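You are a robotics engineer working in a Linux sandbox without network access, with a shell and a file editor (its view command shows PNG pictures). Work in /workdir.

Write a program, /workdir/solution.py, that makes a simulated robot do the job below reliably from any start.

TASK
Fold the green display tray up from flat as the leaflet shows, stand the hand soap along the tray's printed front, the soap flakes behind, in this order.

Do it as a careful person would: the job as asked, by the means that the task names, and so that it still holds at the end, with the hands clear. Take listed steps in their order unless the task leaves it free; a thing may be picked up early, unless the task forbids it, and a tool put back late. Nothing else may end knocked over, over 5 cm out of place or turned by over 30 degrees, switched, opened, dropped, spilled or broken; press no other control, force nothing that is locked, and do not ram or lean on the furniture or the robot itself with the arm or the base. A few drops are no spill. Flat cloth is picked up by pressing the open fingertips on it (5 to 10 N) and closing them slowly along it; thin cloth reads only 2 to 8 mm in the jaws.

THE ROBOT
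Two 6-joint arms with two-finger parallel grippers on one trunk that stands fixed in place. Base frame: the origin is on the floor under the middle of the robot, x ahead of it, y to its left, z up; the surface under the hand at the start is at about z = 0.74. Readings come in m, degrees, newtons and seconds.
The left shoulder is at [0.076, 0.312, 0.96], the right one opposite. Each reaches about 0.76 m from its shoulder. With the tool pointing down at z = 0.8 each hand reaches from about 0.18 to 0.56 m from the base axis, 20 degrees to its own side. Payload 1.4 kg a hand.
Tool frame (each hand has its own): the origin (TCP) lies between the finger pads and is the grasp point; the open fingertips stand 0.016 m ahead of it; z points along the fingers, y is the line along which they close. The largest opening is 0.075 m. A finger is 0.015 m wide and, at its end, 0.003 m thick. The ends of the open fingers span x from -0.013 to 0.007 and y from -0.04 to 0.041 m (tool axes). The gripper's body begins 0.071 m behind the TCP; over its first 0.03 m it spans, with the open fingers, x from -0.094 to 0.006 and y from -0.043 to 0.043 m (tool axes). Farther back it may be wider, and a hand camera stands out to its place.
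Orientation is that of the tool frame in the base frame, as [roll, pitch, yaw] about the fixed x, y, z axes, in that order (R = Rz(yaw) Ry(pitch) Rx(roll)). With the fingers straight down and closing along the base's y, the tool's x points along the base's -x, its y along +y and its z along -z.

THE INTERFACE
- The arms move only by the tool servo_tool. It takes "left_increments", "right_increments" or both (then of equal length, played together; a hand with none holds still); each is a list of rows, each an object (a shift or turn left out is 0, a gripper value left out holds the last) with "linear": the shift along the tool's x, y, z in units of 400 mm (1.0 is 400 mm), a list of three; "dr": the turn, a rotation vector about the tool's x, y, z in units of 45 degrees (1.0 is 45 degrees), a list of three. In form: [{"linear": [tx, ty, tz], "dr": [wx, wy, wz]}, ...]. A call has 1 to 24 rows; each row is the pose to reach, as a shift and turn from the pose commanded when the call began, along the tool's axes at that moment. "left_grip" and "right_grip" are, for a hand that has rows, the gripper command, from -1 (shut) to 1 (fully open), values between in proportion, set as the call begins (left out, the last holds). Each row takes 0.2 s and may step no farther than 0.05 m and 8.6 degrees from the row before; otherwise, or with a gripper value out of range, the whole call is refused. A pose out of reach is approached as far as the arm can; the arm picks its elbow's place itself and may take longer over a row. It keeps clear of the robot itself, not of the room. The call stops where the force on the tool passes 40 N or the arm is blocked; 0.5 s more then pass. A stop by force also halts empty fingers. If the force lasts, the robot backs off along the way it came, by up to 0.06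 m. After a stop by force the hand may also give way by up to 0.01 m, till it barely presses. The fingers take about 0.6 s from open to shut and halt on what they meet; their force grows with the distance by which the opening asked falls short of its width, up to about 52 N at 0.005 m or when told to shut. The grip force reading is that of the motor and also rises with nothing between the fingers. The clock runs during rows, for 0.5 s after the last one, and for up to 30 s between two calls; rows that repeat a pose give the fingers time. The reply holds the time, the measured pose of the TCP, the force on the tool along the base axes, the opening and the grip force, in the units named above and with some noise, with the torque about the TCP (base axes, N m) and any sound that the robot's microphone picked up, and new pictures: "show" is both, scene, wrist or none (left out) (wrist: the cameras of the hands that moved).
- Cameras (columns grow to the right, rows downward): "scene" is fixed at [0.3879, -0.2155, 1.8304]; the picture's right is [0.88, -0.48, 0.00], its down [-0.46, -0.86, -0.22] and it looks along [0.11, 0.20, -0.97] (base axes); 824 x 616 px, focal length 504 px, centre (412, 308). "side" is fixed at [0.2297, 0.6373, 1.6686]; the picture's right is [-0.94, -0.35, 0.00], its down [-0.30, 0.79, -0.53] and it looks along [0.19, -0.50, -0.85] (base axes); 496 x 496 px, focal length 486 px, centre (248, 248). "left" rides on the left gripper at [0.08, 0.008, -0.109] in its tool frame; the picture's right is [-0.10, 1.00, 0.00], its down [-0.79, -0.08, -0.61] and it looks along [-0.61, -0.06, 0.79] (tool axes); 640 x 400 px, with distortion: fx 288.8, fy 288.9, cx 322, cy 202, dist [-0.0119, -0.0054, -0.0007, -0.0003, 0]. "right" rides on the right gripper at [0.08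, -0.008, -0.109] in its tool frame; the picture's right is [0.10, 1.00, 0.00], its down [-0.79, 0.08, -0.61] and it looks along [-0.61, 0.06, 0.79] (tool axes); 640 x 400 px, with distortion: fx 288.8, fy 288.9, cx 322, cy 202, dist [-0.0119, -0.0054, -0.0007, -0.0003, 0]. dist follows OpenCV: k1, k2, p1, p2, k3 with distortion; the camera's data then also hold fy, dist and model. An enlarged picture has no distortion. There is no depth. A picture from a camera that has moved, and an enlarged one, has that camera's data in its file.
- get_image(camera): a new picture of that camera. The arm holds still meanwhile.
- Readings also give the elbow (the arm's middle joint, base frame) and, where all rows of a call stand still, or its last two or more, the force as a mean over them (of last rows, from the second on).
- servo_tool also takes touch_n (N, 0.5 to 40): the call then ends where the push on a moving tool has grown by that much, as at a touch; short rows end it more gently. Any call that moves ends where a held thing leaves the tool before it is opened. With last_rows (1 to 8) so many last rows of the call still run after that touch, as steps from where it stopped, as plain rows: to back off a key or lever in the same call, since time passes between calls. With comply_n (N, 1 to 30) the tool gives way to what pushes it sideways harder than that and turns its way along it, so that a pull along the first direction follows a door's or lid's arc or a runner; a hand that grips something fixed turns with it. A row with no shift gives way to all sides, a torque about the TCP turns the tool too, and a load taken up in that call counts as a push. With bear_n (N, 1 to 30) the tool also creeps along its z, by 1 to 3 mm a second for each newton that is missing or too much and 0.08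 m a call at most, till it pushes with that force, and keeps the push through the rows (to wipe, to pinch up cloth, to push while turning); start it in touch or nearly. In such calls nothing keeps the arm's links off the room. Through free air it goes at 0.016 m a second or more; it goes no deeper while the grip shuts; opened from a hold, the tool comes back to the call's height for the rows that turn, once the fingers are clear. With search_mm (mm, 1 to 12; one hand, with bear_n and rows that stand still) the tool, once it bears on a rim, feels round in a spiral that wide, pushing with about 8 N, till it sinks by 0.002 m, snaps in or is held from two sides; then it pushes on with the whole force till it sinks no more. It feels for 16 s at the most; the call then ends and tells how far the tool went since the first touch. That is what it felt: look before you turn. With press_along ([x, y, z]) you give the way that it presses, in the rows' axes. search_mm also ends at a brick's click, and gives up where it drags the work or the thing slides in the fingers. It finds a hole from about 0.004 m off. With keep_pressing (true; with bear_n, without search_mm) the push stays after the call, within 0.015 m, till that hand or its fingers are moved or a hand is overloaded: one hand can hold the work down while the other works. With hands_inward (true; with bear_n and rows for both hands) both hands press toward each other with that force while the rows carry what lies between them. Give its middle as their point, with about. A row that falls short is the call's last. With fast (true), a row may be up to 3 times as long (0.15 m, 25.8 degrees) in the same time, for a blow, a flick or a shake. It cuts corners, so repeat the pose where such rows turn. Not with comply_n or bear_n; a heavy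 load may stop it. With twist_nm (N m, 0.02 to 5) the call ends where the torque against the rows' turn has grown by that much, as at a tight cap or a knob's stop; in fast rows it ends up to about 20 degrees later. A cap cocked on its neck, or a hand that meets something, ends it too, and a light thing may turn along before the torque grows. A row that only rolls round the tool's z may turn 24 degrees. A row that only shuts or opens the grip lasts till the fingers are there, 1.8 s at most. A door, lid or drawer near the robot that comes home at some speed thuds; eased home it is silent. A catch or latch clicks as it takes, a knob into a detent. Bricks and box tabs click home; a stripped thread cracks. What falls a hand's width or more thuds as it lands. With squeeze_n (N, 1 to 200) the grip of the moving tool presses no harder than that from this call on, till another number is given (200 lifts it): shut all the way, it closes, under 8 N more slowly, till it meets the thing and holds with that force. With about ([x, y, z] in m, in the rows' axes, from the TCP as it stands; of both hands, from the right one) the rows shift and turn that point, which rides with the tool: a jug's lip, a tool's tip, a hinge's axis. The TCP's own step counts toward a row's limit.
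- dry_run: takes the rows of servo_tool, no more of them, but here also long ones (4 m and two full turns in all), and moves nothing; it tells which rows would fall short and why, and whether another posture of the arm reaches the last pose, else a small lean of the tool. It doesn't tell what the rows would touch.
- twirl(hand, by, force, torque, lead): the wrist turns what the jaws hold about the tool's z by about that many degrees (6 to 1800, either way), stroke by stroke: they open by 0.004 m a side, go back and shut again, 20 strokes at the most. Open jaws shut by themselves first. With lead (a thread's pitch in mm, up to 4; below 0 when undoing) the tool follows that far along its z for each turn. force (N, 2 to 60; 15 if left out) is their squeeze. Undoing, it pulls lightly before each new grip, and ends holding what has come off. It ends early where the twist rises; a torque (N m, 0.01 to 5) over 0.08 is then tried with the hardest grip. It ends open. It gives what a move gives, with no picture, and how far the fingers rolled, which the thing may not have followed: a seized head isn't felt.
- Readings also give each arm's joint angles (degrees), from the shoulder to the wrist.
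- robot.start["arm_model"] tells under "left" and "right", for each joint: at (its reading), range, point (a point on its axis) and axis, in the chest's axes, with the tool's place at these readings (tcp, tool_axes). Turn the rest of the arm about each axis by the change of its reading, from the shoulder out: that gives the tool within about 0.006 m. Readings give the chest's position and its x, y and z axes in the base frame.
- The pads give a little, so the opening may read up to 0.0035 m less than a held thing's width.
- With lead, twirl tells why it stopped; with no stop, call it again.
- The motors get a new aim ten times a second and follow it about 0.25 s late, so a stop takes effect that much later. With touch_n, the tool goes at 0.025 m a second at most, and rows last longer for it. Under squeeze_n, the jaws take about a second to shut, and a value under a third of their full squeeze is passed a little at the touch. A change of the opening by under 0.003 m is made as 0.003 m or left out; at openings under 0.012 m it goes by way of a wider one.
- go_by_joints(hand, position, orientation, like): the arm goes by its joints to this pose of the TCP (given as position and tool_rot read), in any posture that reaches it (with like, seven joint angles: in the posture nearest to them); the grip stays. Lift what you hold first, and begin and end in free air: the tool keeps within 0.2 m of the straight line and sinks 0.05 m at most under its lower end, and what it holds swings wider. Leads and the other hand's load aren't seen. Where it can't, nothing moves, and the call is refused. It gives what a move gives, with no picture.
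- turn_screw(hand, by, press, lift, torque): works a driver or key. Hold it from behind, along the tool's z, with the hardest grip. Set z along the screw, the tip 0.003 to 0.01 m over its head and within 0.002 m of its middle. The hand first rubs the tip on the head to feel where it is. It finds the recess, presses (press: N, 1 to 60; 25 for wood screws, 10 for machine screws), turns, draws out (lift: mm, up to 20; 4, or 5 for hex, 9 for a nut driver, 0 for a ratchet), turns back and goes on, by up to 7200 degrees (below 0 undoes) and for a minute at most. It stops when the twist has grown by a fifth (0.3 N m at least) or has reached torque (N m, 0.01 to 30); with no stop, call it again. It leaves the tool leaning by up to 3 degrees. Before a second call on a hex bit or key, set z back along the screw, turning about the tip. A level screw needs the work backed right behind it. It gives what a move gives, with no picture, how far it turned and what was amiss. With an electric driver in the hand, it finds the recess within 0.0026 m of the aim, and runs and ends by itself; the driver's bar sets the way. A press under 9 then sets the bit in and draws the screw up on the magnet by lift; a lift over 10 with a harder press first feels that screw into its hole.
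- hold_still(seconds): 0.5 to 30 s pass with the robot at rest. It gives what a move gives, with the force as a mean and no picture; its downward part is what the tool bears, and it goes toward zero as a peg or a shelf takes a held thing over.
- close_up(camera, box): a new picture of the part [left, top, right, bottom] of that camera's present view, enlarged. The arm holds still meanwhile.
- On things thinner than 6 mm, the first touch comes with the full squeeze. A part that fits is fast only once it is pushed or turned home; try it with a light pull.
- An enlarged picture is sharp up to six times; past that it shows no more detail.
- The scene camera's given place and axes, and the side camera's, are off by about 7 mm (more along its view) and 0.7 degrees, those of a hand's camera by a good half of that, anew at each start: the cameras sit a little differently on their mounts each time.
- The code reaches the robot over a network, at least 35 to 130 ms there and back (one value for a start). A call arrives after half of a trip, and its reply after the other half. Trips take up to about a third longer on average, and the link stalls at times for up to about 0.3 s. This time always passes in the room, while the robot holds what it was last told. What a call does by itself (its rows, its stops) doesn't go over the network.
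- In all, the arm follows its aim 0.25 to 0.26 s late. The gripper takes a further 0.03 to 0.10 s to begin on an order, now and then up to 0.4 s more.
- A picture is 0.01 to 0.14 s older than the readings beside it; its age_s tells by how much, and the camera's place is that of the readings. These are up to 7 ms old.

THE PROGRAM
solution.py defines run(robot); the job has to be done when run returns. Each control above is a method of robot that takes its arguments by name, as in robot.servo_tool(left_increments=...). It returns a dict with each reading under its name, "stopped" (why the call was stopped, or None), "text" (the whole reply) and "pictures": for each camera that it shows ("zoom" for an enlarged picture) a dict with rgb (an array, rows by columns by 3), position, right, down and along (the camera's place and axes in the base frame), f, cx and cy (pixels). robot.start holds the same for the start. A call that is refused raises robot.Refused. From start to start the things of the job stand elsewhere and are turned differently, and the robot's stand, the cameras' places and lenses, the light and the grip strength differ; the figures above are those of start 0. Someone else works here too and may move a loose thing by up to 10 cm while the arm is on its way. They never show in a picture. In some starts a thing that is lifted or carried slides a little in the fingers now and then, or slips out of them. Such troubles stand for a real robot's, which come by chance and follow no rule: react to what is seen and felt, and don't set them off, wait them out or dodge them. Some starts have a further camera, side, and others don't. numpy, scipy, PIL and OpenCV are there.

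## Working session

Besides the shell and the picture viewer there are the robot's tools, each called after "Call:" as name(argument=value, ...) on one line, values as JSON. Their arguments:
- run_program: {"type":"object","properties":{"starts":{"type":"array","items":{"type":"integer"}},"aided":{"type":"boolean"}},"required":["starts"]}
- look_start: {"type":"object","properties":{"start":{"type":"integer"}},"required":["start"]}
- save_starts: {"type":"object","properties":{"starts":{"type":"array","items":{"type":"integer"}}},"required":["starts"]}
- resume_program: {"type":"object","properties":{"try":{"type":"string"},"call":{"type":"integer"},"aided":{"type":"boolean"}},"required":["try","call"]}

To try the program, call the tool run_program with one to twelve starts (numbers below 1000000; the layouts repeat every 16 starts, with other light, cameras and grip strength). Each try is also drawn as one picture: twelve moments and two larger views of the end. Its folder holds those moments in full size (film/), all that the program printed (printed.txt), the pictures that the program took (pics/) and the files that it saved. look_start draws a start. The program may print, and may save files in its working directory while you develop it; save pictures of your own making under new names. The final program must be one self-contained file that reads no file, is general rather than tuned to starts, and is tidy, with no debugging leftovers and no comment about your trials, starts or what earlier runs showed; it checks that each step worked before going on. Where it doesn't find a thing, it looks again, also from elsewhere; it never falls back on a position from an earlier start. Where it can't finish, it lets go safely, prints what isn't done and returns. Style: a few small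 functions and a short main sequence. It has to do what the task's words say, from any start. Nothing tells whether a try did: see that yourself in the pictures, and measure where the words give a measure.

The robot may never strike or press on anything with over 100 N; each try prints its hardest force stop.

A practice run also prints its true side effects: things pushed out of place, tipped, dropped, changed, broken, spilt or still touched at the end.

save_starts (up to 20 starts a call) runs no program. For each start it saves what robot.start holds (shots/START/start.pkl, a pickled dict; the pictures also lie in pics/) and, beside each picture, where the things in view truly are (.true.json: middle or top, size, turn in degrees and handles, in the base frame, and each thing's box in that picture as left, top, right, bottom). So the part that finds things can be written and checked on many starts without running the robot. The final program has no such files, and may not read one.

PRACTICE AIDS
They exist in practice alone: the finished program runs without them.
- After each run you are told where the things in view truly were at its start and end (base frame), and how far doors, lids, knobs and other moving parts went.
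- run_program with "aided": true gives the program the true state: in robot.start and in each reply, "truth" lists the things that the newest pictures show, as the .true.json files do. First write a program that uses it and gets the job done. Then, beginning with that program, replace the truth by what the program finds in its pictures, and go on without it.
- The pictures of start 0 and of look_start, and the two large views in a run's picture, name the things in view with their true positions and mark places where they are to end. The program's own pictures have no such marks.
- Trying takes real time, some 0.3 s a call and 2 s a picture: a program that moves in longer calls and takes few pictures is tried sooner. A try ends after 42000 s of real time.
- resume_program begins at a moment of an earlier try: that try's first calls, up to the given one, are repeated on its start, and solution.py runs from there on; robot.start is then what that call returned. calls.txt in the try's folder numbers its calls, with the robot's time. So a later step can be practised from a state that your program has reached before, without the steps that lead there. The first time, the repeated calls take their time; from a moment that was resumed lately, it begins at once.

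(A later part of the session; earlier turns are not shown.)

Call:
resume_program(try="071_start28", call=228, aided=true)

```text
start 28: the program ran to its end; ended at 674 s after 59 calls; force stops 0; side effects: none; picture: runs/073_start28/film.png
truly, at the start (base frame, m): green display tray middle [0.451, -0.103, 0.741], turned 107.0 degrees; hand soap box middle [0.424, 0.277, 0.78], turned -45.0 degrees; hand soap box middle [0.553, 0.211, 0.78], turned 27.0 degrees; hand soap box middle [0.559, 0.118, 0.78], turned -78.0 degrees; soap flakes box middle [0.478, -0.506, 0.802], turned -36.0 degrees; soap flakes box middle [0.543, -0.374, 0.802], turned -57.0 degrees; green display tray right inner wall middle [0.394, 0.083, 0.741], turned to 0.0 degrees (shut 90.0, open 0.0); green display tray left back ear middle [0.407, -0.255, 0.741], turned to 0.0 degrees (shut 90.0, open 0.0); green display tray right wall top middle [0.403, 0.055, 0.741], turned to 0.0 degrees (shut 90.0, open 0.0); green display tray left inner wall middle [0.508, -0.289, 0.741], turned to 0.0 degrees (shut 90.0, open 0.0)
truly, at the end (base frame, m): green display tray middle [0.367, 0.008, 0.741], turned 120.0 degrees; hand soap box middle [0.415, 0.522, 0.78], turned 31.0 degrees; hand soap box middle [0.292, 0.509, 0.78], turned 41.0 degrees; hand soap box middle [0.555, 0.264, 0.78], turned -5.0 degrees; soap flakes box middle [0.478, -0.506, 0.802], turned -36.0 degrees; soap flakes box middle [0.322, -0.523, 0.802], turned -41.0 degrees; green display tray left back ear middle [0.375, -0.14, 0.766], turned to -1.2 degrees (shut 90.0, open 0.0); green display tray right front ear middle [0.372, 0.163, 0.757], turned to 1.2 degrees (shut 90.0, open 0.0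); green display tray right inner wall middle [0.271, 0.177, 0.742], turned to -0.0 degrees (shut 90.0, open 0.0); green display tray right wall top middle [0.286, 0.151, 0.742], turned to 0.0 degrees (shut 90.0, open 0.0); green display tray right outer wall middle [0.3, 0.125, 0.742], turned to 0.3 degrees (shut 90.0, open 0.0); green display tray right back ear middle [0.245, 0.09, 0.766], turned to -1.2 degrees (shut 90.0, open 0.0); green display tray left wall top middle [0.448, -0.136, 0.742], turned to 0.0 degrees (shut 90.0, open 0.0); green display tray left inner wall middle [0.463, -0.161, 0.742], turned to 0.0 degrees (shut 90.0, open 0.0); green display tray left outer wall middle [0.434, -0.11, 0.742], turned to 0.0 degrees (shut 90.0, open 0.0); green display tray back wall middle [0.31, -0.025, 0.768], turned to 81.8 degrees (shut 90.0, open 0.0)
truly, parts that move: green display tray right inner wall turns from 90 (shut) to 0 (open) degrees: 0 at the start, 0 to 0 on the way, -0 at the end; green display tray left back ear turns from 90 (shut) to 0 (open) degrees: 0 at the start, -1.2 to 0 on the way, -1.2 at the end; green display tray right wall top turns from 90 (shut) to 0 (open) degrees: 0 at the start, 0 to 0 on the way, 0 at the end; green display tray left inner wall turns from 90 (shut) to 0 (open) degrees: 0 at the start, 0 to 0 on the way, 0 at the end; green display tray back wall turns from 90 (shut) to 0 (open) degrees: 82.1 at the start, 81.8 to 82.1 on the way, 81.8 at the end; green display tray right back ear turns from 90 (shut) to 0 (open) degrees: -1.2 at the start, -1.2 to -1.2 on the way, -1.2 at the end; green display tray right outer wall turns from 90 (shut) to 0 (open) degrees: 0.6 at the start, 0.3 to 0.6 on the way, 0.3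 at the end; green display tray front wall turns from 90 (shut) to 0 (open) degrees: 1.2 at the start, 0.5 to 70.1 on the way, 37.1 at the end
pin in -6 out 62,-6 w67.8 g0 -1,0,8 [1.2] -364
close in -1 out 49,-5 w50.0 g0 6,-3,3 [1.1] -364
pin in -1 out 49,-6 w50.0 g1 4,0,18 [0.7] -364
squeeze in -1 out 48,-7 w49.4 g15 2,0,18 [0.5] -364
4 in -1 out 48,-1 w49.4 g15 5,-1,18 [5.7] -364
10 in -2 out 47,4 w49.4 g15 5,-2,19 [11.6] -364
16 in -3 out 45,9 w49.4 g15 5,-1,18 [17.1] -364
22 in -3 out 43,14 w49.4 g14 3,-1,18 [23.0] -364
30 in -4 out 40,20 w49.4 g14 3,0,19 [30.4] -364
38 in -5 out 35,25 w49.1 g13 0,-1,24 [38.9] -364
45 in -5 out 30,30 w49.1 g13 0,0,25 [45.8] -364
end in -10 out 65,9 w75.1 g0 0,-1,-5 [21.6] -364
pin in -7 out 61,-7 w68.0 g0 0,0,8 [21.6] -364
close in -2 out 48,-5 w50.0 g1 3,-2,2 [21.8] -364
pin in -2 out 48,-7 w50.0 g1 6,-2,17 [21.9] -364
squeeze in -0 out 47,-7 w47.3 g11 4,-1,18 [22.2] -364
4 in -1 out 46,-3 w47.0 g10 4,-1,18 [27.6] -364
10 in -2 out 45,3 w47.0 g10 4,0,17 [33.7] -364
16 in -2 out 43,7 w46.7 g9 5,-1,16 [39.4] -364
22 in -2 out 41,12 w46.2 g15 4,0,17 [45.4] -364
30 in -3 out 38,17 w45.9 g13 4,0,19 [53.4] -364
38 in -3 out 33,23 w45.6 g11 -1,0,25 [62.5] -364
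45 in -4 out 29,27 w45.1 g9 0,0,24 [69.9] -364
end in -12 out 63,9 w75.1 g0 2,-1,-2 [37.1] -364
```

```bash
cd /workdir && ls && wc -l src/*.py && cat mk.sh && cat /tmp/x.py
```

```text
dev
mk.sh
pics
runs
shots
solution.py
src
start0
v
  100 src/a_geom.py
   74 src/b_blank.py
  182 src/c_vision.py
  235 src/d_arm.py
  115 src/e_tray.py
  319 src/f_look.py
  223 src/g_boxes.py
  328 src/h_fold.py
   91 src/i_main.py
 1667 total
#!/bin/bash
cd /workdir; cat src/*.py dev/dbg.py > solution.py; for l in "$@"; do if [ -f "$l" ]; then cat "$l"; else echo "$l"; fi >> solution.py; done; python3 -c "exec(open('solution.py').read())"
def stroke(arm, hinge, way, span, top):
    gap = span - 0.0015
    def at(lean, width=gap, x=-0.002, lift=0.0):
        return astride(hinge, way, x, lift, lean, -width / 2)
    def show(tag):
        P=inv(hinge)@arm.T; t={x['name'][19:]:x for x in tr(arm.reply)}
        builtins.print(tag,'in %.0f'%(1000*apply(P,(0,-way*arm.width/2,TIP))[0]),'out %.0f,%.0f'%tuple(1000*apply(P,(0,way*arm.width/2,TIP))[::2]),'w%.1f g%.0f'%(1000*arm.width,arm.reply[arm.name+'_gripper_force']),ints(arm.force),[t[k]['now'] for k in ('front wall','back wall') if k in t and t[k]['now']<78],ints(1000*(inv(hinge)@np.r_[t['']['centre'],1])[:1]))
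    arm.glide(at(-2, 0.068, -0.006, 0.012), grip=0.068)
    arm.settle(within=0.002)
    arm.contact = np.array([0, -way * 0.012, TIP])
    arm.glide(at(-2, 0.068, -0.006), (at(-2, 0.068, -0.006), -6 * Z), pace=(0.004, 6)); show('pin')
    arm.glide(at(-2), hold=4, grip=gap, squeeze_n=30); show('close')
    arm.glide(*[(at(-2), -f * Z) for f in (10,14,18,PIN)]); show('pin')
    arm.glide(hold=5, grip=0.04, squeeze_n=SQ); show('squeeze')
    for lean in (4,10,16,22,30,38,45):
        arm.glide(at(lean), pace=(0.02, 2),hold=0); show(lean)
    arm.robot.hold_still(seconds=5)
    arm.glide(at(8,OPEN,-0.012), push=-14 * Z, pace=(0.02, 4), grip=OPEN, squeeze_n=200)
    arm.glide((at(-2,OPEN,-0.012), -3 * Z), (at(-2,OPEN,-0.012,0.012), 0)); show('end')
    arm.contact = TIP * Z
_restore=restore
def restore(*a):
    w=_restore(*a); w.tray.pressed=set(); return w
```

```bash
cd /workdir && cat src/h_fold.py
```

```text
# ---------------------------------------------------------------- making room

def wall_place(world):
    """Where the long walls are raised: aslant, so that one hand can lean far to both sides."""
    x = max(0.37, world.edge + 0.11)
    return np.array([x, 0, np.copysign(30 + 250 * (x - 0.37), world.tray.place[2])])


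def end_place(world):
    return np.array([max(0.38, world.edge + 0.085), 0, 0])


def free_of_work(world, route):
    """How far each spot of the table is from where the tray goes along a route and the hands work on it."""
    tray, taken = world.tray, np.zeros(GRID.shape[:2], np.uint8)
    outline = apply(inv(tray.T), tray.corners()) * (1.15, 1.08, 1)
    places = [tray.place] + route
    areas = [np.vstack([apply(on_table(*(a + (b - a) * s)), outline) for s in (k / 4, k / 4 + 0.25)])
             for a, b in zip(places, places[1:]) for k in range(4)]
    areas += [apply(on_table(*place), cuboid((-0.19, 0.19), (-0.2, 0.2), [0])) for place in route]
    areas += [apply(on_table(*route[-1]), cuboid((-0.12, 0.13), (-0.45, 0.45), [0]))]
    for area in areas:
        cv2.fillConvexPoly(taken, cv2.convexHull(np.c_[cells(area)[::-1]].astype(np.int32)), 1)
    return depth_in(1 - taken)


def ready(world, *route):
    """Make room for the work at some places; tells whether the tray stands at the first, else moves it there."""
    tray = world.tray
    walls = [side for side in (-1, 1) if tray['wall', side] > 60]
    route = list(route) if walls else [np.r_[route[0][:2], tray.place[2]], *route]
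    free = free_of_work(world, route)
    while in_the_way := [box for box in world.boxes if free[cells(box.corners())].min() == 0]:
        if not any(move_aside(world, box, free - 0.01) for box in sorted(in_the_way, key=lambda box: box.T[0, 3])):
            raise Trouble('the boxes cannot be moved out of the way')
    if (np.abs(tray.place - route[0]) < (0.025, 0.025, 8)).all():
        return True
    if walls:
        pull_by_wall(world, walls, route[0])
    else:
        drag(world, route[0])


def approach(world, arm, T, grip):
    arm.go(T, grip=grip)
    peek(world, [arm], world.tray)


def pin(arm, T, force):
    arm.settle(raised(T, 0.015), 0.002)
    arm.glide(T, (T, -force * Z), pace=(0.005, 6))


def unpin(arm, height):
    T = arm.target
    arm.glide((T, 0), (raised(T, height), 0))


def drag(world, goal):
    """Press two fingertips on the flat blank and slide it to a goal; this cannot turn it."""
    tray, sides = world.tray, sorted(SIGNS, key=lambda side: -side * (world.tray.place[2] + goal[2]))
    for pitch, side in itertools.product((0, 10, 20), sides):
        arm, touch = world.arms[side], astride(pose(rot(Z, 90), (-0.02, 0.04 * side, 0)), 1, 0, CARD, 0, 0, pitch)
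        if can_reach(arm, [tray.T @ touch, raised(tray.T @ touch, 0.08), on_table(*goal) @ touch]):
            break
    else:
        raise Trouble('the tray is out of reach')
    arm.other.travel(ASIDE)
    approach(world, arm, raised(tray.T @ touch, 0.08), grip=OPEN)
    pin(arm, tray.T @ touch, 12)
    pull = (on_table(*goal) - tray.T)[:3, 3]
    arm.glide(on_table(*goal) @ touch, push=-12 * Z + 4 * pull / max(np.linalg.norm(pull), 0.02), pace=(0.01, 4))
    tray.place = goal.copy()
    unpin(arm, 0.06)


# ---------------------------------------------------------------- the long walls

def stroke(arm, hinge, way, span, top):
    """Pin the card with one fingertip, catch the flap's edge with the other and rock the hand to bend the crease."""
    inset = OPEN - span - 0.007

    def at(lean, width=OPEN, lift=0.0):
        return astride(hinge, way, -inset, lift, lean, -width / 2)

    arm.settle(at(-2, lift=0.012), 0.002)
    arm.contact = np.array([0, -way * 0.018, TIP])
    arm.glide(at(-2), (at(-2), -17 * Z), pace=(0.004, 6))
    arm.glide(at(-2, span + inset - 0.003), hold=3, grip=span + inset - 0.003, squeeze_n=22)
    arm.glide(at(0, arm.width), at(4, arm.width), at(top, arm.width - 0.003), pace=(0.02, 2), grip=0.04, squeeze_n=11)
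    arm.robot.hold_still(seconds=5)
    arm.glide(at(8), push=-14 * Z, pace=(0.02, 4), grip=OPEN, squeeze_n=200)
    arm.glide((at(-2), -3 * Z), (at(-2, lift=0.012), 0))
    arm.contact = TIP * Z


def most_lean(arm, at, limit):
    """The largest lean, up to a limit of either sign, for which the arm reaches at(lean) clear of the trunk."""
    return next((lean for lean in np.linspace(limit, 0, 11) if can_reach(arm, [at(lean)])), 0)


def wall_hinge(arm, side):
    """Where an arm works on a wall's crease, in the tray frame, and the way that keeps its camera outside."""
    return pose(np.c_[side * X, side * Y, Z], (side * HALF_WIDTH, 0.06 * arm.side, CARD)), arm.side * side


def grip_wall(arm, hinge, way, angle, lean):
    """Slip a finger under a wall that has begun to rise and shut the hand on its faces; tells at what radius."""
    edge = WALL * np.array([cosd(angle), sind(angle)])
    depth = min(0.018, edge[1] / cosd(lean))
    x, z = edge + depth * np.array([sind(lean), -cosd(lean)])
    near = min(0.03, depth * cosd(angle - lean) / sind(angle - lean) + 0.008)
    under = astride(hinge, way, x + 0.012, z, lean, 0.025)
    arm.glide(under @ pose(p=-(depth + 0.012) * Z), grip=0.05)
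    arm.settle(within=0.002)
    arm.glide(under, pace=(0.008, 6))
    arm.glide(astride(hinge, way, x + 0.002, z, lean, near / 2), grip=near, hold=2)
    arm.glide(hold=4, grip=0, squeeze_n=45)
    if not 0.001 < arm.width < 0.005:
        raise Trouble('a wall was not gripped')
    return WALL - depth


def let_wall_go(arm):
    arm.glide(arm.T, push=0, grip=0.05, squeeze_n=200, hold=2)
    arm.glide(arm.target @ pose(p=-0.04 * Z))


def pull_by_wall(world, walls, goal):
    """Pinch a standing wall and slide and turn the tray to a goal."""
    tray, sides = world.tray, sorted(SIGNS, key=lambda side: -side * (world.tray.place[2] + goal[2]))
    for side, wall in itertools.product(sides, walls):
        arm = world.arms[side]
        frame, way = wall_hinge(arm, wall)
        hold = astride(frame, way, 0, WALL - 0.018)
        if can_reach(arm, [tray.T @ hold, raised(tray.T @ hold, 0.06), on_table(*goal) @ hold]):
            break
    else:
        raise Trouble('the tray is out of reach')
    arm.other.travel(ASIDE)
    approach(world, arm, raised(tray.T @ hold, 0.06), grip=OPEN)
    grip_wall(arm, tray.T @ frame, way, tray['wall', wall], 0)
    arm.glide(tray.T @ hold, on_table(*goal) @ hold, push=-2 * Z, pace=(0.01, 4))
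    tray.place = goal.copy()
    let_wall_go(arm)


def raise_wall(world, side):
    """Bend a long wall up till a finger fits under it; then pinch it and roll it well past upright."""
    tray, place = world.tray, wall_place(world)
    if not ready(world, place, end_place(world)):
        return
    arm, angle = world.arms[np.sign(place[2])], tray['wall', side]
    frame, way = wall_hinge(arm, side)
    out = most_lean(arm, lambda lean: astride(tray.T @ frame, way, 0.065, 0.03, lean, 0.025), -20)
    arm.other.travel(ASIDE)
    approach(world, arm, astride(tray.T @ frame, way, 0.02, 0.075), grip=OPEN)
    if angle - out < 40:
        top = most_lean(arm, lambda lean: astride(tray.T @ frame, way, -0.016, 0, lean, -0.03), min(45, 16 + 2 * angle))
        tray.hoped = {('wall', side): angle + 9}
        return stroke(arm, tray.T @ frame, way, WALL, top)
    tray.hoped, out = {('wall', side): 84}, max(out, min(0, angle - 55))
    radius = grip_wall(arm, tray.T @ frame, way, angle, out)

    def at(lean):
        return astride(tray.T @ frame, way, -radius * sind(lean), radius * cosd(lean), lean)

    arm.glide(at(out), push=-4 * Z, hold=3)
    tray.place = place
    top = most_lean(arm, at, 50 if angle < 65 else 55)
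    arm.glide(at(out), push=-2 * Z)
    arm.glide(*map(at, np.linspace(out, top, 9)), push=-9 * Z, pace=(0.01, 7))
    arm.robot.hold_still(seconds=15)
    arm.glide(*map(at, np.linspace(top, -3, 9)), push=-3 * Z)
    let_wall_go(arm)


# ---------------------------------------------------------------- the ears and the ends

EAR_IN = 65     # degrees from which an ear counts as folded


def end_frame(tray, end, across, along=HALF_LENGTH, z=0.0):
    return tray.T @ pose(np.c_[end * Y, -end * X, Z], (across, end * along, z))


def hold_floor(world, end, back, force):
    """Pin the floor with the other hand's shut fingers, `back` from the middle and leaning away from an end."""
    def at(z):
        return astride(end_frame(world.tray, end, -0.02, -back), end, 0, z, 25)

    arm = world.arms[-end]
    arm.other.travel(ASIDE)
    approach(world, arm, at(0.09), grip=0)
    pin(arm, at(CARD), force)
    return arm


def fold_ear(world, arm, side, end):
    """Sweep an ear inward with one finger and pinch it flat against its wall."""
    tray = world.tray

    def at(x, y, z=0.026, width=0.045):
        hinge = tray.T @ pose(np.c_[side * X, side * Y, Z], (side * HALF_WIDTH, end * y, 0))
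        return astride(hinge, side * end, WALL * cosd(tray['wall', side]) + x, z, 0, -width / 2, 38)

    arm.go(at(0.022, 0.15, 0.065), 0.1 if abs(arm.T[1, 3] - tray.place[1]) < 0.2 else CLEAR, grip=0.045)
    arm.settle(within=0.003)
    out, tray.hoped['ear', side, end] = WALL * cosd(tray['wall', side]), 88
    arm.glide(at(0.022, 0.15), at(-0.012, 0.15), at(-0.027, 0.132), at(-0.03, 0.105), at(-0.024, 0.072), pace=(0.01, 6))
    arm.glide(at(-out, 0.072, width=0), hold=5, grip=0, squeeze_n=25)
    note('  ear', arm.width)
    pinched = arm.width
    arm.glide(at(-out - 0.068, 0.072, width=0.068), grip=0.068, squeeze_n=200, pace=(0.012, 6))
    arm.glide(raised(arm.target, 0.05))
    if pinched < 0.005:
        raise Trouble('an ear was missed')


def fold_ears(world, end):
    if ready(world, end_place(world)):
        holder = hold_floor(world, end, 0.045, 13)
        for side in SIGNS[::-1]:
            if world.tray['ear', side, end] < EAR_IN:
                fold_ear(world, holder.other, side, end)
        unpin(holder, 0.07)


def close_end(world, end):
    """Crease an end flap till a finger fits under it; then roll it over the ears and lock it."""
    tray, arm = world.tray, world.arms[end]
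    if not ready(world, end_place(world)):
        return
    holder = hold_floor(world, end, 0.01, 16)
    if tray.faces()[1 + FLAPS.index(('inner', end)), :, 2].max() < TABLE + 0.012:
        hinge = end_frame(tray, end, -0.003, TOP_HINGE, CARD)
        arm.go(astride(hinge, end, 0.02, 0.04), grip=OPEN)
        tray.hoped = {('inner', end): tray['inner', end] + 12}
        for _ in range(2):
            stroke(arm, hinge, end, FLAP_END - TOP_HINGE, 27)
        unpin(holder, 0.07)
    else:
        tray.hoped = {(crease, end): 90 for crease in ('outer', 'top', 'inner')}
        tray.pressed.discard(end)
        (shove_end if tray['top', end] > 22 else roll_end)(arm, tray, end)
        lock_end(holder, tray, end)


def finger_at(tray, end, x, z, lean, across=28, push=(0, 0), width=0):
    """A hand leaning outward with its lower fingertip at millimetres from an end's lower crease, and its push."""
    hinge = end_frame(tray, end, across / 1000)
    return astride(hinge, end, x / 1000, z / 1000, -lean, width / 2000), hinge[:3, :3] @ (push[0], 0, push[1])


def roll_end(arm, tray, end):
    """Plough under an end flap, carry it up and over, and stay pressing on its top."""
    def through(*points, pace):
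        arm.glide(*[finger_at(tray, end, *point) for point in points], pace=(pace, 6))

    arm.go(finger_at(tray, end, 128, 30, 44, 0)[0], grip=0)
    arm.settle(within=0.002)
    through((125, 2, 44, 0, (0, -4)), (103, 2, 44, 0, (-3, -3)), pace=0.008)
    through((96, 25, 44, 0), (76, 52, 46, 10), (41, 71, 54, 20), (3, 76, 65, 28, (-2, 0)), pace=0.01)
    through((-8, 68, 72, 28, (-5, -2)), (-13, 62, 72, 28, (-5, -6)), (-13, 54, 72, 28, (-4, -16)), pace=0.005)


def shove_end(arm, tray, end):
    """Push a flap that has sprung back curled upright with one finger, and stay pressing on its top with the other."""
    def at(x, z, lean, push=(0, 0)):
        return finger_at(tray, end, x, z, lean, 28, push, 36)

    arm.go(at(95, 35, 55)[0], grip=0.036)
    arm.settle(within=0.002)
    arm.glide(at(45, 30, 62), at(15, 37, 68, (-2, 0)), at(1, 37, 68, (-3, 0)), pace=(0.008, 6))
    arm.glide(at(1, 22, 68, (-3, -12)), pace=(0.005, 6))


def lock_end(arm, tray, end):
    """Pinch the inner wall to the outer, little by little, till its tabs find their slots; the other hand presses them home."""
    hinge, presser = end_frame(tray, end, -0.02), arm.other

    def at(x, z, width, lean=0):
        return astride(hinge, end, x / 1000, z / 1000, lean, width / 2000, 35)

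    def press(force):
        presser.glide(finger_at(tray, end, -13, 54, 72, 28, (-3, -force)), hold=2)

    unpin(arm, 0.07)
    arm.glide(at(-15, 95, 54, lean=10), at(20, 80, 54), pace=(0.015, 6), grip=0.054)
    arm.settle(within=0.002)
    presser.glide(push=hinge[:3, :3] @ (-3, 0, -10))
    arm.glide(at(20, 40, 54), at(18, 18, 54), pace=(0.008, 6))
    if arm.lag[2] > 0.015:
        raise Trouble('the fingers did not get round an end')
    arm.clicks = presser.clicks = 0
    for x, z, width in ((10, 14, 38), (5, 12, 24), (1.5, 12, 18)):
        arm.glide(at(x, z, width), grip=width / 1000, pace=(0.004, 6), hold=2)
    if presser.width > 0.005:
        presser.glide(finger_at(tray, end, 20, 45, 72, width=36), finger_at(tray, end, 20, 70, 72))
        presser.glide(finger_at(tray, end, -13, 68, 72), grip=0, hold=3)
    press(7)
    for force, width in itertools.product((16, 22), np.arange(12.2, 5, -0.8)):
        arm.glide(at(1.5, 12, 10), grip=width / 1000, hold=4)
        press(force)
        arm.glide(grip=0.017, hold=1)
        if arm.clicks + presser.clicks:
            break
    press(22)
    note('  lock', force, width, arm.clicks + presser.clicks)
    presser.glide(finger_at(tray, end, -13, 62, 72), finger_at(tray, end, 10, 80, 65), finger_at(tray, end, 70, 110, 45))
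    arm.glide(at(20, 16, 75), grip=OPEN, squeeze_n=200, hold=2)
    arm.glide(at(20, 80, 75))


def press_home(world, end):
    """Press on the inner edge of a closed end's top, so that its tabs go all the way in."""
    def at(z, force=0):
        return finger_at(tray, end, -14, z, 45, 0, (0, -force))

    tray, arm = world.tray, world.arms[end]
    if ready(world, end_place(world)):
        approach(world, arm, at(120)[0], grip=OPEN)
        arm.glide(at(75), grip=0)
        arm.settle(within=0.002)
        arm.glide(at(54), at(52, 18), at(54), at(100), pace=(0.007, 6))
        tray.pressed.add(end)
```

```bash
cd /workdir && cat src/d_arm.py src/i_main.py
```

```text
# ---------------------------------------------------------------- the arms

DOWN = np.diag([-1.0, 1.0, -1.0])
OPEN, TIP = 0.075, 0.016
CLEAR = 0.19    # height of the tool over the table at which it passes over the boxes
JOINTS = [0, 1, 3, 4, 5, 6]
NEUTRAL, ASIDE = np.array([(0.0, 20, 82, 78, 90, 0), (-75, 20, 82, 78, 90, 0)])
STIFFNESS = np.radians([70, 70, 70, 10, 10, 10])    # N m for each degree that a joint trails its command
SLACK = np.array([0.3, 1.15, 0.75, 0.7, 0.8, 0.8])  # degrees by which friction holds a joint back


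def hand_parts(width):
    """Convex parts of the hand, as points in the tool frame: the two fingers, the body, the camera and the wrist."""
    finger = np.array([(6, 0, 16), (6, 4, 16), (-9, 0, 16), (-9, 4, 16), (-22, 0, 0), (-22, 7, 0), (6, 27, -52),
                       (6, 0, -72), (6, 27, -72), (-60, 0, -45), (-94, 0, -58), (-94, 24, -72)]) / 1000
    blocks = [cuboid((-94, 12), (-45, 45), (-62, -105)), cuboid((55, 105), (-28, 28), (-95, -135)),
              cuboid((-85, 5), (-42, 42), (-105, -225))]
    return [(finger + width / 2 * Y) * (1, s, 1) for s in SIGNS] + [block / 1000 for block in blocks]


class Arm:
    """One arm. Poses are true ones: `offset` holds what the joints' readings are off by, as last seen."""

    contact = TIP * Z   # where on the tool it pushes

    def __init__(self, robot, side):
        name = 'left' if side > 0 else 'right'
        self.robot, self.name, self.side = robot, name, side
        model = robot.start['arm_model'][name]
        chest = pose(np.array(robot.start['chest axes']).T, robot.start['chest position'])
        self.zero, self.limits = np.array(model['at'])[JOINTS], np.array(model['range'])[JOINTS]
        self.points = apply(chest, np.array(model['point'])[JOINTS])
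        self.axes = np.array([unit(a) for a in np.array(model['axis'])[JOINTS] @ chest[:3, :3].T])
        U, _, Vt = np.linalg.svd(np.array(model['tool_axes']).T)
        self.tool = chest @ pose(U @ Vt, model['tcp'])
        self.offset, self.usual_offset, self.slack = np.zeros(6), np.zeros(6), np.array([SLACK, SLACK])
        self.read(robot.start)
        self.mount = inv(self.chain(self.reading)[0]) @ Picture(robot.start['pictures'][name]).T
        self.mount_error, self.load, self.clicks = np.zeros(6), 0, 0
        self.forget_command()

    # kinematics

    def chain(self, q):
        """The tool's pose and the joints' points and axes at these joint angles."""
        T, points, axes = np.eye(4), [], []
        for point, axis, turn in zip(self.points, self.axes, q - self.zero):
            points.append(T[:3, :3] @ point + T[:3, 3])
            axes.append(T[:3, :3] @ axis)
            R = rot(axis, turn)
            T = T @ pose(R, point - R @ point)
        return T @ self.tool, np.array(points), np.array(axes)

    def solve(self, T, q, rounds=40, margin=1.0, lever=0.2):
        """Joint angles near q for a tool pose, and the distance by which they miss it (turns count by `lever`)."""
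        low, high = self.limits[:, 0] + margin, self.limits[:, 1] - margin
        for _ in range(rounds):
            at, points, axes = self.chain(q)
            error = np.r_[T[:3, 3] - at[:3, 3], lever * cv2.Rodrigues(T[:3, :3] @ at[:3, :3].T)[0].ravel()]
            J = np.r_[np.cross(axes, at[:3, 3] - points).T, lever * axes.T]
            for _ in range(2):
                step = np.degrees(J.T @ np.linalg.solve(J @ J.T + 1e-4 * np.eye(6), error))
                J = J * ~((q <= low) & (step < 0) | (q >= high) & (step > 0))
            if np.abs(step).max() < 0.005:
                break
            q = np.clip(q + step * min(1, 25 / np.abs(step).max()), low, high)
        return q, np.linalg.norm(error)

    def posture(self, T, **options):
        return self.solve(T, NEUTRAL, 80, margin=3, **options)

    def parts(self, q=None, width=None):
        """Convex parts of the hand and the forearm, where they are or would be."""
        T, points, _ = self.chain(self.q if q is None else q)
        forearm = (points[[2, 3], None] + cuboid(*[(-0.035, 0.035)] * 3)).reshape(-1, 3)
        return [apply(T, part) for part in hand_parts(width or self.width)] + [forearm]

    @property
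    def q(self):
        return self.reading + self.offset

    @property
    def T(self):
        return self.chain(self.q)[0]

    @property
    def target(self):
        return self.chain(self.aim + self.offset)[0]

    @property
    def lag(self):
        return apply(self.T, TIP * Z) - apply(self.target, TIP * Z)

    # commands

    def read(self, reply):
        turn = Rotation.from_euler('xyz', reply[self.name + '_tool_rot'], degrees=True).as_matrix()
        angles = np.array(reply[self.name + '_joint angles'])[JOINTS]
        self.reading = self.solve(pose(turn, reply[self.name + '_position']), angles, margin=-3)[0]
        self.width = reply[self.name + '_grip_width']
        self.force = np.array(reply[self.name + '_contact_force'])
        self.reply = reply

    def forget_command(self):
        self.aim, self.commanded = self.reading, self.chain(self.reading)[0]
        self.heading, self.push = np.zeros(6), np.zeros(3)

    def get_in_step(self):
        """In free air, give the arm a known commanded pose, which the rows are relative to."""
        T = self.chain(self.reading)[0]
        self.read(self.robot.go_by_joints(
            hand=self.name, position=T[:3, 3].tolist(), like=np.insert(self.reading, 2, 0).tolist(),
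            orientation=Rotation.from_matrix(T[:3, :3]).as_euler('xyz', degrees=True).tolist()))
        self.forget_command()
        self.commanded = T

    def push_again(self, reply):
        """A stop of either arm slackens both: go on pushing as before."""
        T, push = self.target, self.push
        self.read(reply)
        self.forget_command()
        if push.any():
            self.glide((T, push))

    def command(self, q, push):
        """The pose to command so that the soft arm comes to joint angles q and pushes with this force."""
        aim = q - self.offset
        self.heading = np.clip(self.heading + (aim - self.aim) / 0.1, -1, 1)
        self.aim, self.push = aim, push
        T, points, axes = self.chain(aim)
        torque = np.cross(axes, apply(T, self.contact) - points) @ (push + self.load * Z)
        lead = aim + np.where(self.heading > 0, *self.slack) * self.heading + torque / STIFFNESS
        return self.chain(np.clip(lead, self.limits[:, 0] + 0.3, self.limits[:, 1] - 0.3))[0]

    def play(self, steps, hold=1, grip=None, **options):
        """Run through (joint angles, push) steps, and stay at the last for `hold` rows."""
        rows = [self.commanded]
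        for T in [self.command(q, push) for q, push in steps]:
            n = int(np.ceil((apart(rows[-1], T) / (0.048, 8.3)).max() + 1e-9))
            rows += [blend(rows[-1], T, (k + 1) / n) for k in range(n)]
        rows = rows[1:] + rows[-1:] * hold
        if grip is not None:
            options[self.name + '_grip'] = float(np.clip(2 * grip / OPEN - 1, -1, 1))
        for k in range(0, len(rows), 24):
            shifts = [inv(self.commanded) @ T for T in rows[k:k + 24]]
            options[self.name + '_increments'] = [
                {'linear': (D[:3, 3] / 0.4).tolist(), 'dr': (np.degrees(rotvec(D[:3, :3])) / 45).tolist()}
                for D in shifts]
            self.read(self.robot.servo_tool(**options))
            self.clicks += str(self.reply.get('heard')).count('click')
            if self.reply['stopped']:
                return self.stopped(steps, hold, options)
            if 'out of reach' in self.reply['text']:
                note('SHORT', self.name, [l[50:200] for l in self.reply['text'].split('\n') if 'out of reach' in l])
                self.get_in_step()
                raise Trouble(f'the {self.name} arm fell short of a pose')
            self.commanded = rows[k:k + 24][-1]

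    def stopped(self, steps, hold, options):
        """Go on where a stop only tells that the card has moved in the jaws."""
        why = self.reply['stopped']
        note('STOP', why[:110])
        self.forget_command()
        self.other.push_again(self.reply)
        if self.load or 'left the tool' not in why:
            raise Trouble(why)
        done = np.argmin([np.abs(q - self.q).sum() for q, _ in steps])
        self.play(steps[done:], hold, **options)

    def glide(self, *stops, push=None, pace=(0.02, 6), **options):
        """Move the tool in straight lines through poses, or (pose, push) pairs; with none, stay in place."""
        q, T0, push0, steps = self.aim + self.offset, self.target, self.push, []
        for stop in stops or [self.target]:
            T, push1 = stop if isinstance(stop, tuple) else (stop, push0 if push is None else push)
            push1 = np.zeros(3) + push1
            n = int(np.ceil(max((apart(T0, T) / pace).max(), np.linalg.norm(push1 - push0) / 6, 0.1) - 1e-6))
            for k in range(1, n + 1):
                q, miss = self.solve(blend(T0, T, k / n), q)
                if miss > 0.004:
                    raise Trouble(f'the {self.name} arm cannot reach that far')
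                steps.append((q, push0 + (push1 - push0) * k / n))
            T0, push0 = T, push1
        self.play(steps, **options)

    def swing(self, *postures, **options):
        """Move by the joints."""
        start, steps = self.aim + self.offset, []
        for q in postures:
            n = 1 + int(np.abs(q - start).max() / 7)
            steps += [(start + (q - start) * k / n, np.zeros(3)) for k in range(1, n + 1)]
            start = q
        self.play(steps, **options)

    def lifted(self, q, height):
        """Postures that take the tool straight up to a height, tilting it where it cannot keep its direction."""
        T = self.chain(q)[0]
        postures = [q]
        for z in np.linspace(T[2, 3], max(T[2, 3], TABLE + height), 5)[1:]:
            postures.append(self.solve(raised(T, z - T[2, 3]), postures[-1], lever=0.03, margin=3)[0])
        return postures

    def travel(self, q, height=CLEAR, **options):
        """Go up, over everything on the table and down to a posture."""
        up, down = self.lifted(self.aim + self.offset, height), self.lifted(q, height)[::-1]
        over = [self.lifted(up[-1] + (down[0] - up[-1]) * s, height)[-1] for s in (0.25, 0.5, 0.75)]
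        self.swing(*up[1:], *over, *down, **options)

    def go(self, T, height=CLEAR, **options):
        self.travel(self.posture(T, lever=0.05)[0], height, **options)

    def settle(self, T=None, within=0.001):
        """Take out what the tool, in free air, stands off its target by."""
        if T is not None:
            self.glide(T)
        for _ in range(3):
            lag = self.aim - self.reading
            self.slack += 0.6 * np.clip(lag, -0.6, 0.6) * [1 * (self.heading > 0.9), -1 * (self.heading < -0.9)]
            self.slack = np.clip(self.slack, 0.3 * SLACK, 1.8 * SLACK)
            if np.linalg.norm(self.lag) < within:
                break
            self.heading = np.where(np.abs(lag) > 0.2 * SLACK, np.sign(lag), self.heading)
            self.glide(hold=0)

    # its camera

    @property
    def eye(self):
        return nudged(self.mount, self.mount_error)

    def picture(self, data=None):
        picture, reading = Picture(data or self.robot.get_image(camera=self.name)['pictures'][self.name]), self.reading
        picture.stand, picture.width = lambda: self.chain(reading + self.offset)[0] @ self.eye, self.width
        return picture


# ---------------------------------------------------------------- the job

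TRIES = 14


def wall_is_up(world, side):
    tray = world.tray
    return tray['wall', side] > (70 if max(tray['ear', side, end] for end in SIGNS) > EAR_IN else 78)


def front_is_known(world):
    return world.tray.front


def ears_are_in(world, end):
    return all(world.tray['ear', side, end] > EAR_IN for side in SIGNS)


def end_is_closed(world, end):
    return world.tray['outer', end] > 80 and world.tray['top', end] + world.tray['inner', end] > 155


def end_is_home(world, end):
    return end in world.tray.pressed


JOB = [('raise the near wall', wall_is_up, raise_wall, -1),
       ('raise the far wall', wall_is_up, raise_wall, 1),
       ('find the printed front', front_is_known, find_front),
       ('fold the left ears in', ears_are_in, fold_ears, 1),
       ('fold the right ears in', ears_are_in, fold_ears, -1),
       ('roll the left end over', end_is_closed, close_end, 1),
       ('press the left end home', end_is_home, press_home, 1),
       ('roll the right end over', end_is_closed, close_end, -1),
       ('press the right end home', end_is_home, press_home, -1)]
JOB += [(f'stand {kind} box {k + 1} in the tray', in_berth, stand_in_tray, kind, k)
        for kind, count in COUNTS.items() for k in range(count)]


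def let_go(world):
    """Stand a box that is still held on the table, open both hands and lift them off the work."""
    for arm in world.arms_in_turn():
        arm.contact = TIP * Z
        for box in [box for box in world.boxes if box.holder is arm]:
            spot = next(free_spots(world, arm, box), None)
            if arm.width > box.size[1] - 0.008 and spot is not None:
                flip = 180 * (abs(wrap(yaw_of(spot) - yaw_of(box.T))) > 90)
                set_down(world, arm, box, spot @ pose(rot(Z, flip)))
            else:
                world.boxes.remove(box)
        arm.load = 0
        arm.swing(arm.q, grip=min(arm.width + 0.02, OPEN), squeeze_n=200, hold=2)
        back = arm.solve(arm.T @ pose(p=-0.04 * Z), arm.q, lever=0.05)[0]
        arm.swing(*arm.lifted(back, 0.1))


def attempt(world, step, *arguments):
    """Carry out a step; tells whether it went without trouble."""
    try:
        step(world, *arguments)
        return True
    except (Trouble, world.robot.Refused) as trouble:
        print('Trouble:', trouble)
        if step is not let_go:
            any(attempt(world, let_go) for _ in range(3))
        return False


def next_step(world):
    return next((entry for entry in JOB if not entry[1](world, *entry[3:])), None)


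def work(world):
    """Look the work over and do the first thing that is not done, until all is or one thing will not go."""
    tries = dict.fromkeys(JOB, 0)
    while any(attempt(world, survey) for _ in range(2)) and (entry := next_step(world)) and tries[entry] < TRIES:
        tries[entry] += 1
        note('==', entry[0])
        attempt(world, *entry[2:])


def run(robot):
    world = World(robot)
    for arm in world.arms.values():
        arm.get_in_step()
    if any(attempt(world, explore) for _ in range(4)):
        work(world)
    undone = JOB[JOB.index(next_step(world)):] if next_step(world) else []
    print('Not done: ' + '; '.join(entry[0] for entry in undone) if undone else 'The tray is folded and filled.')
```

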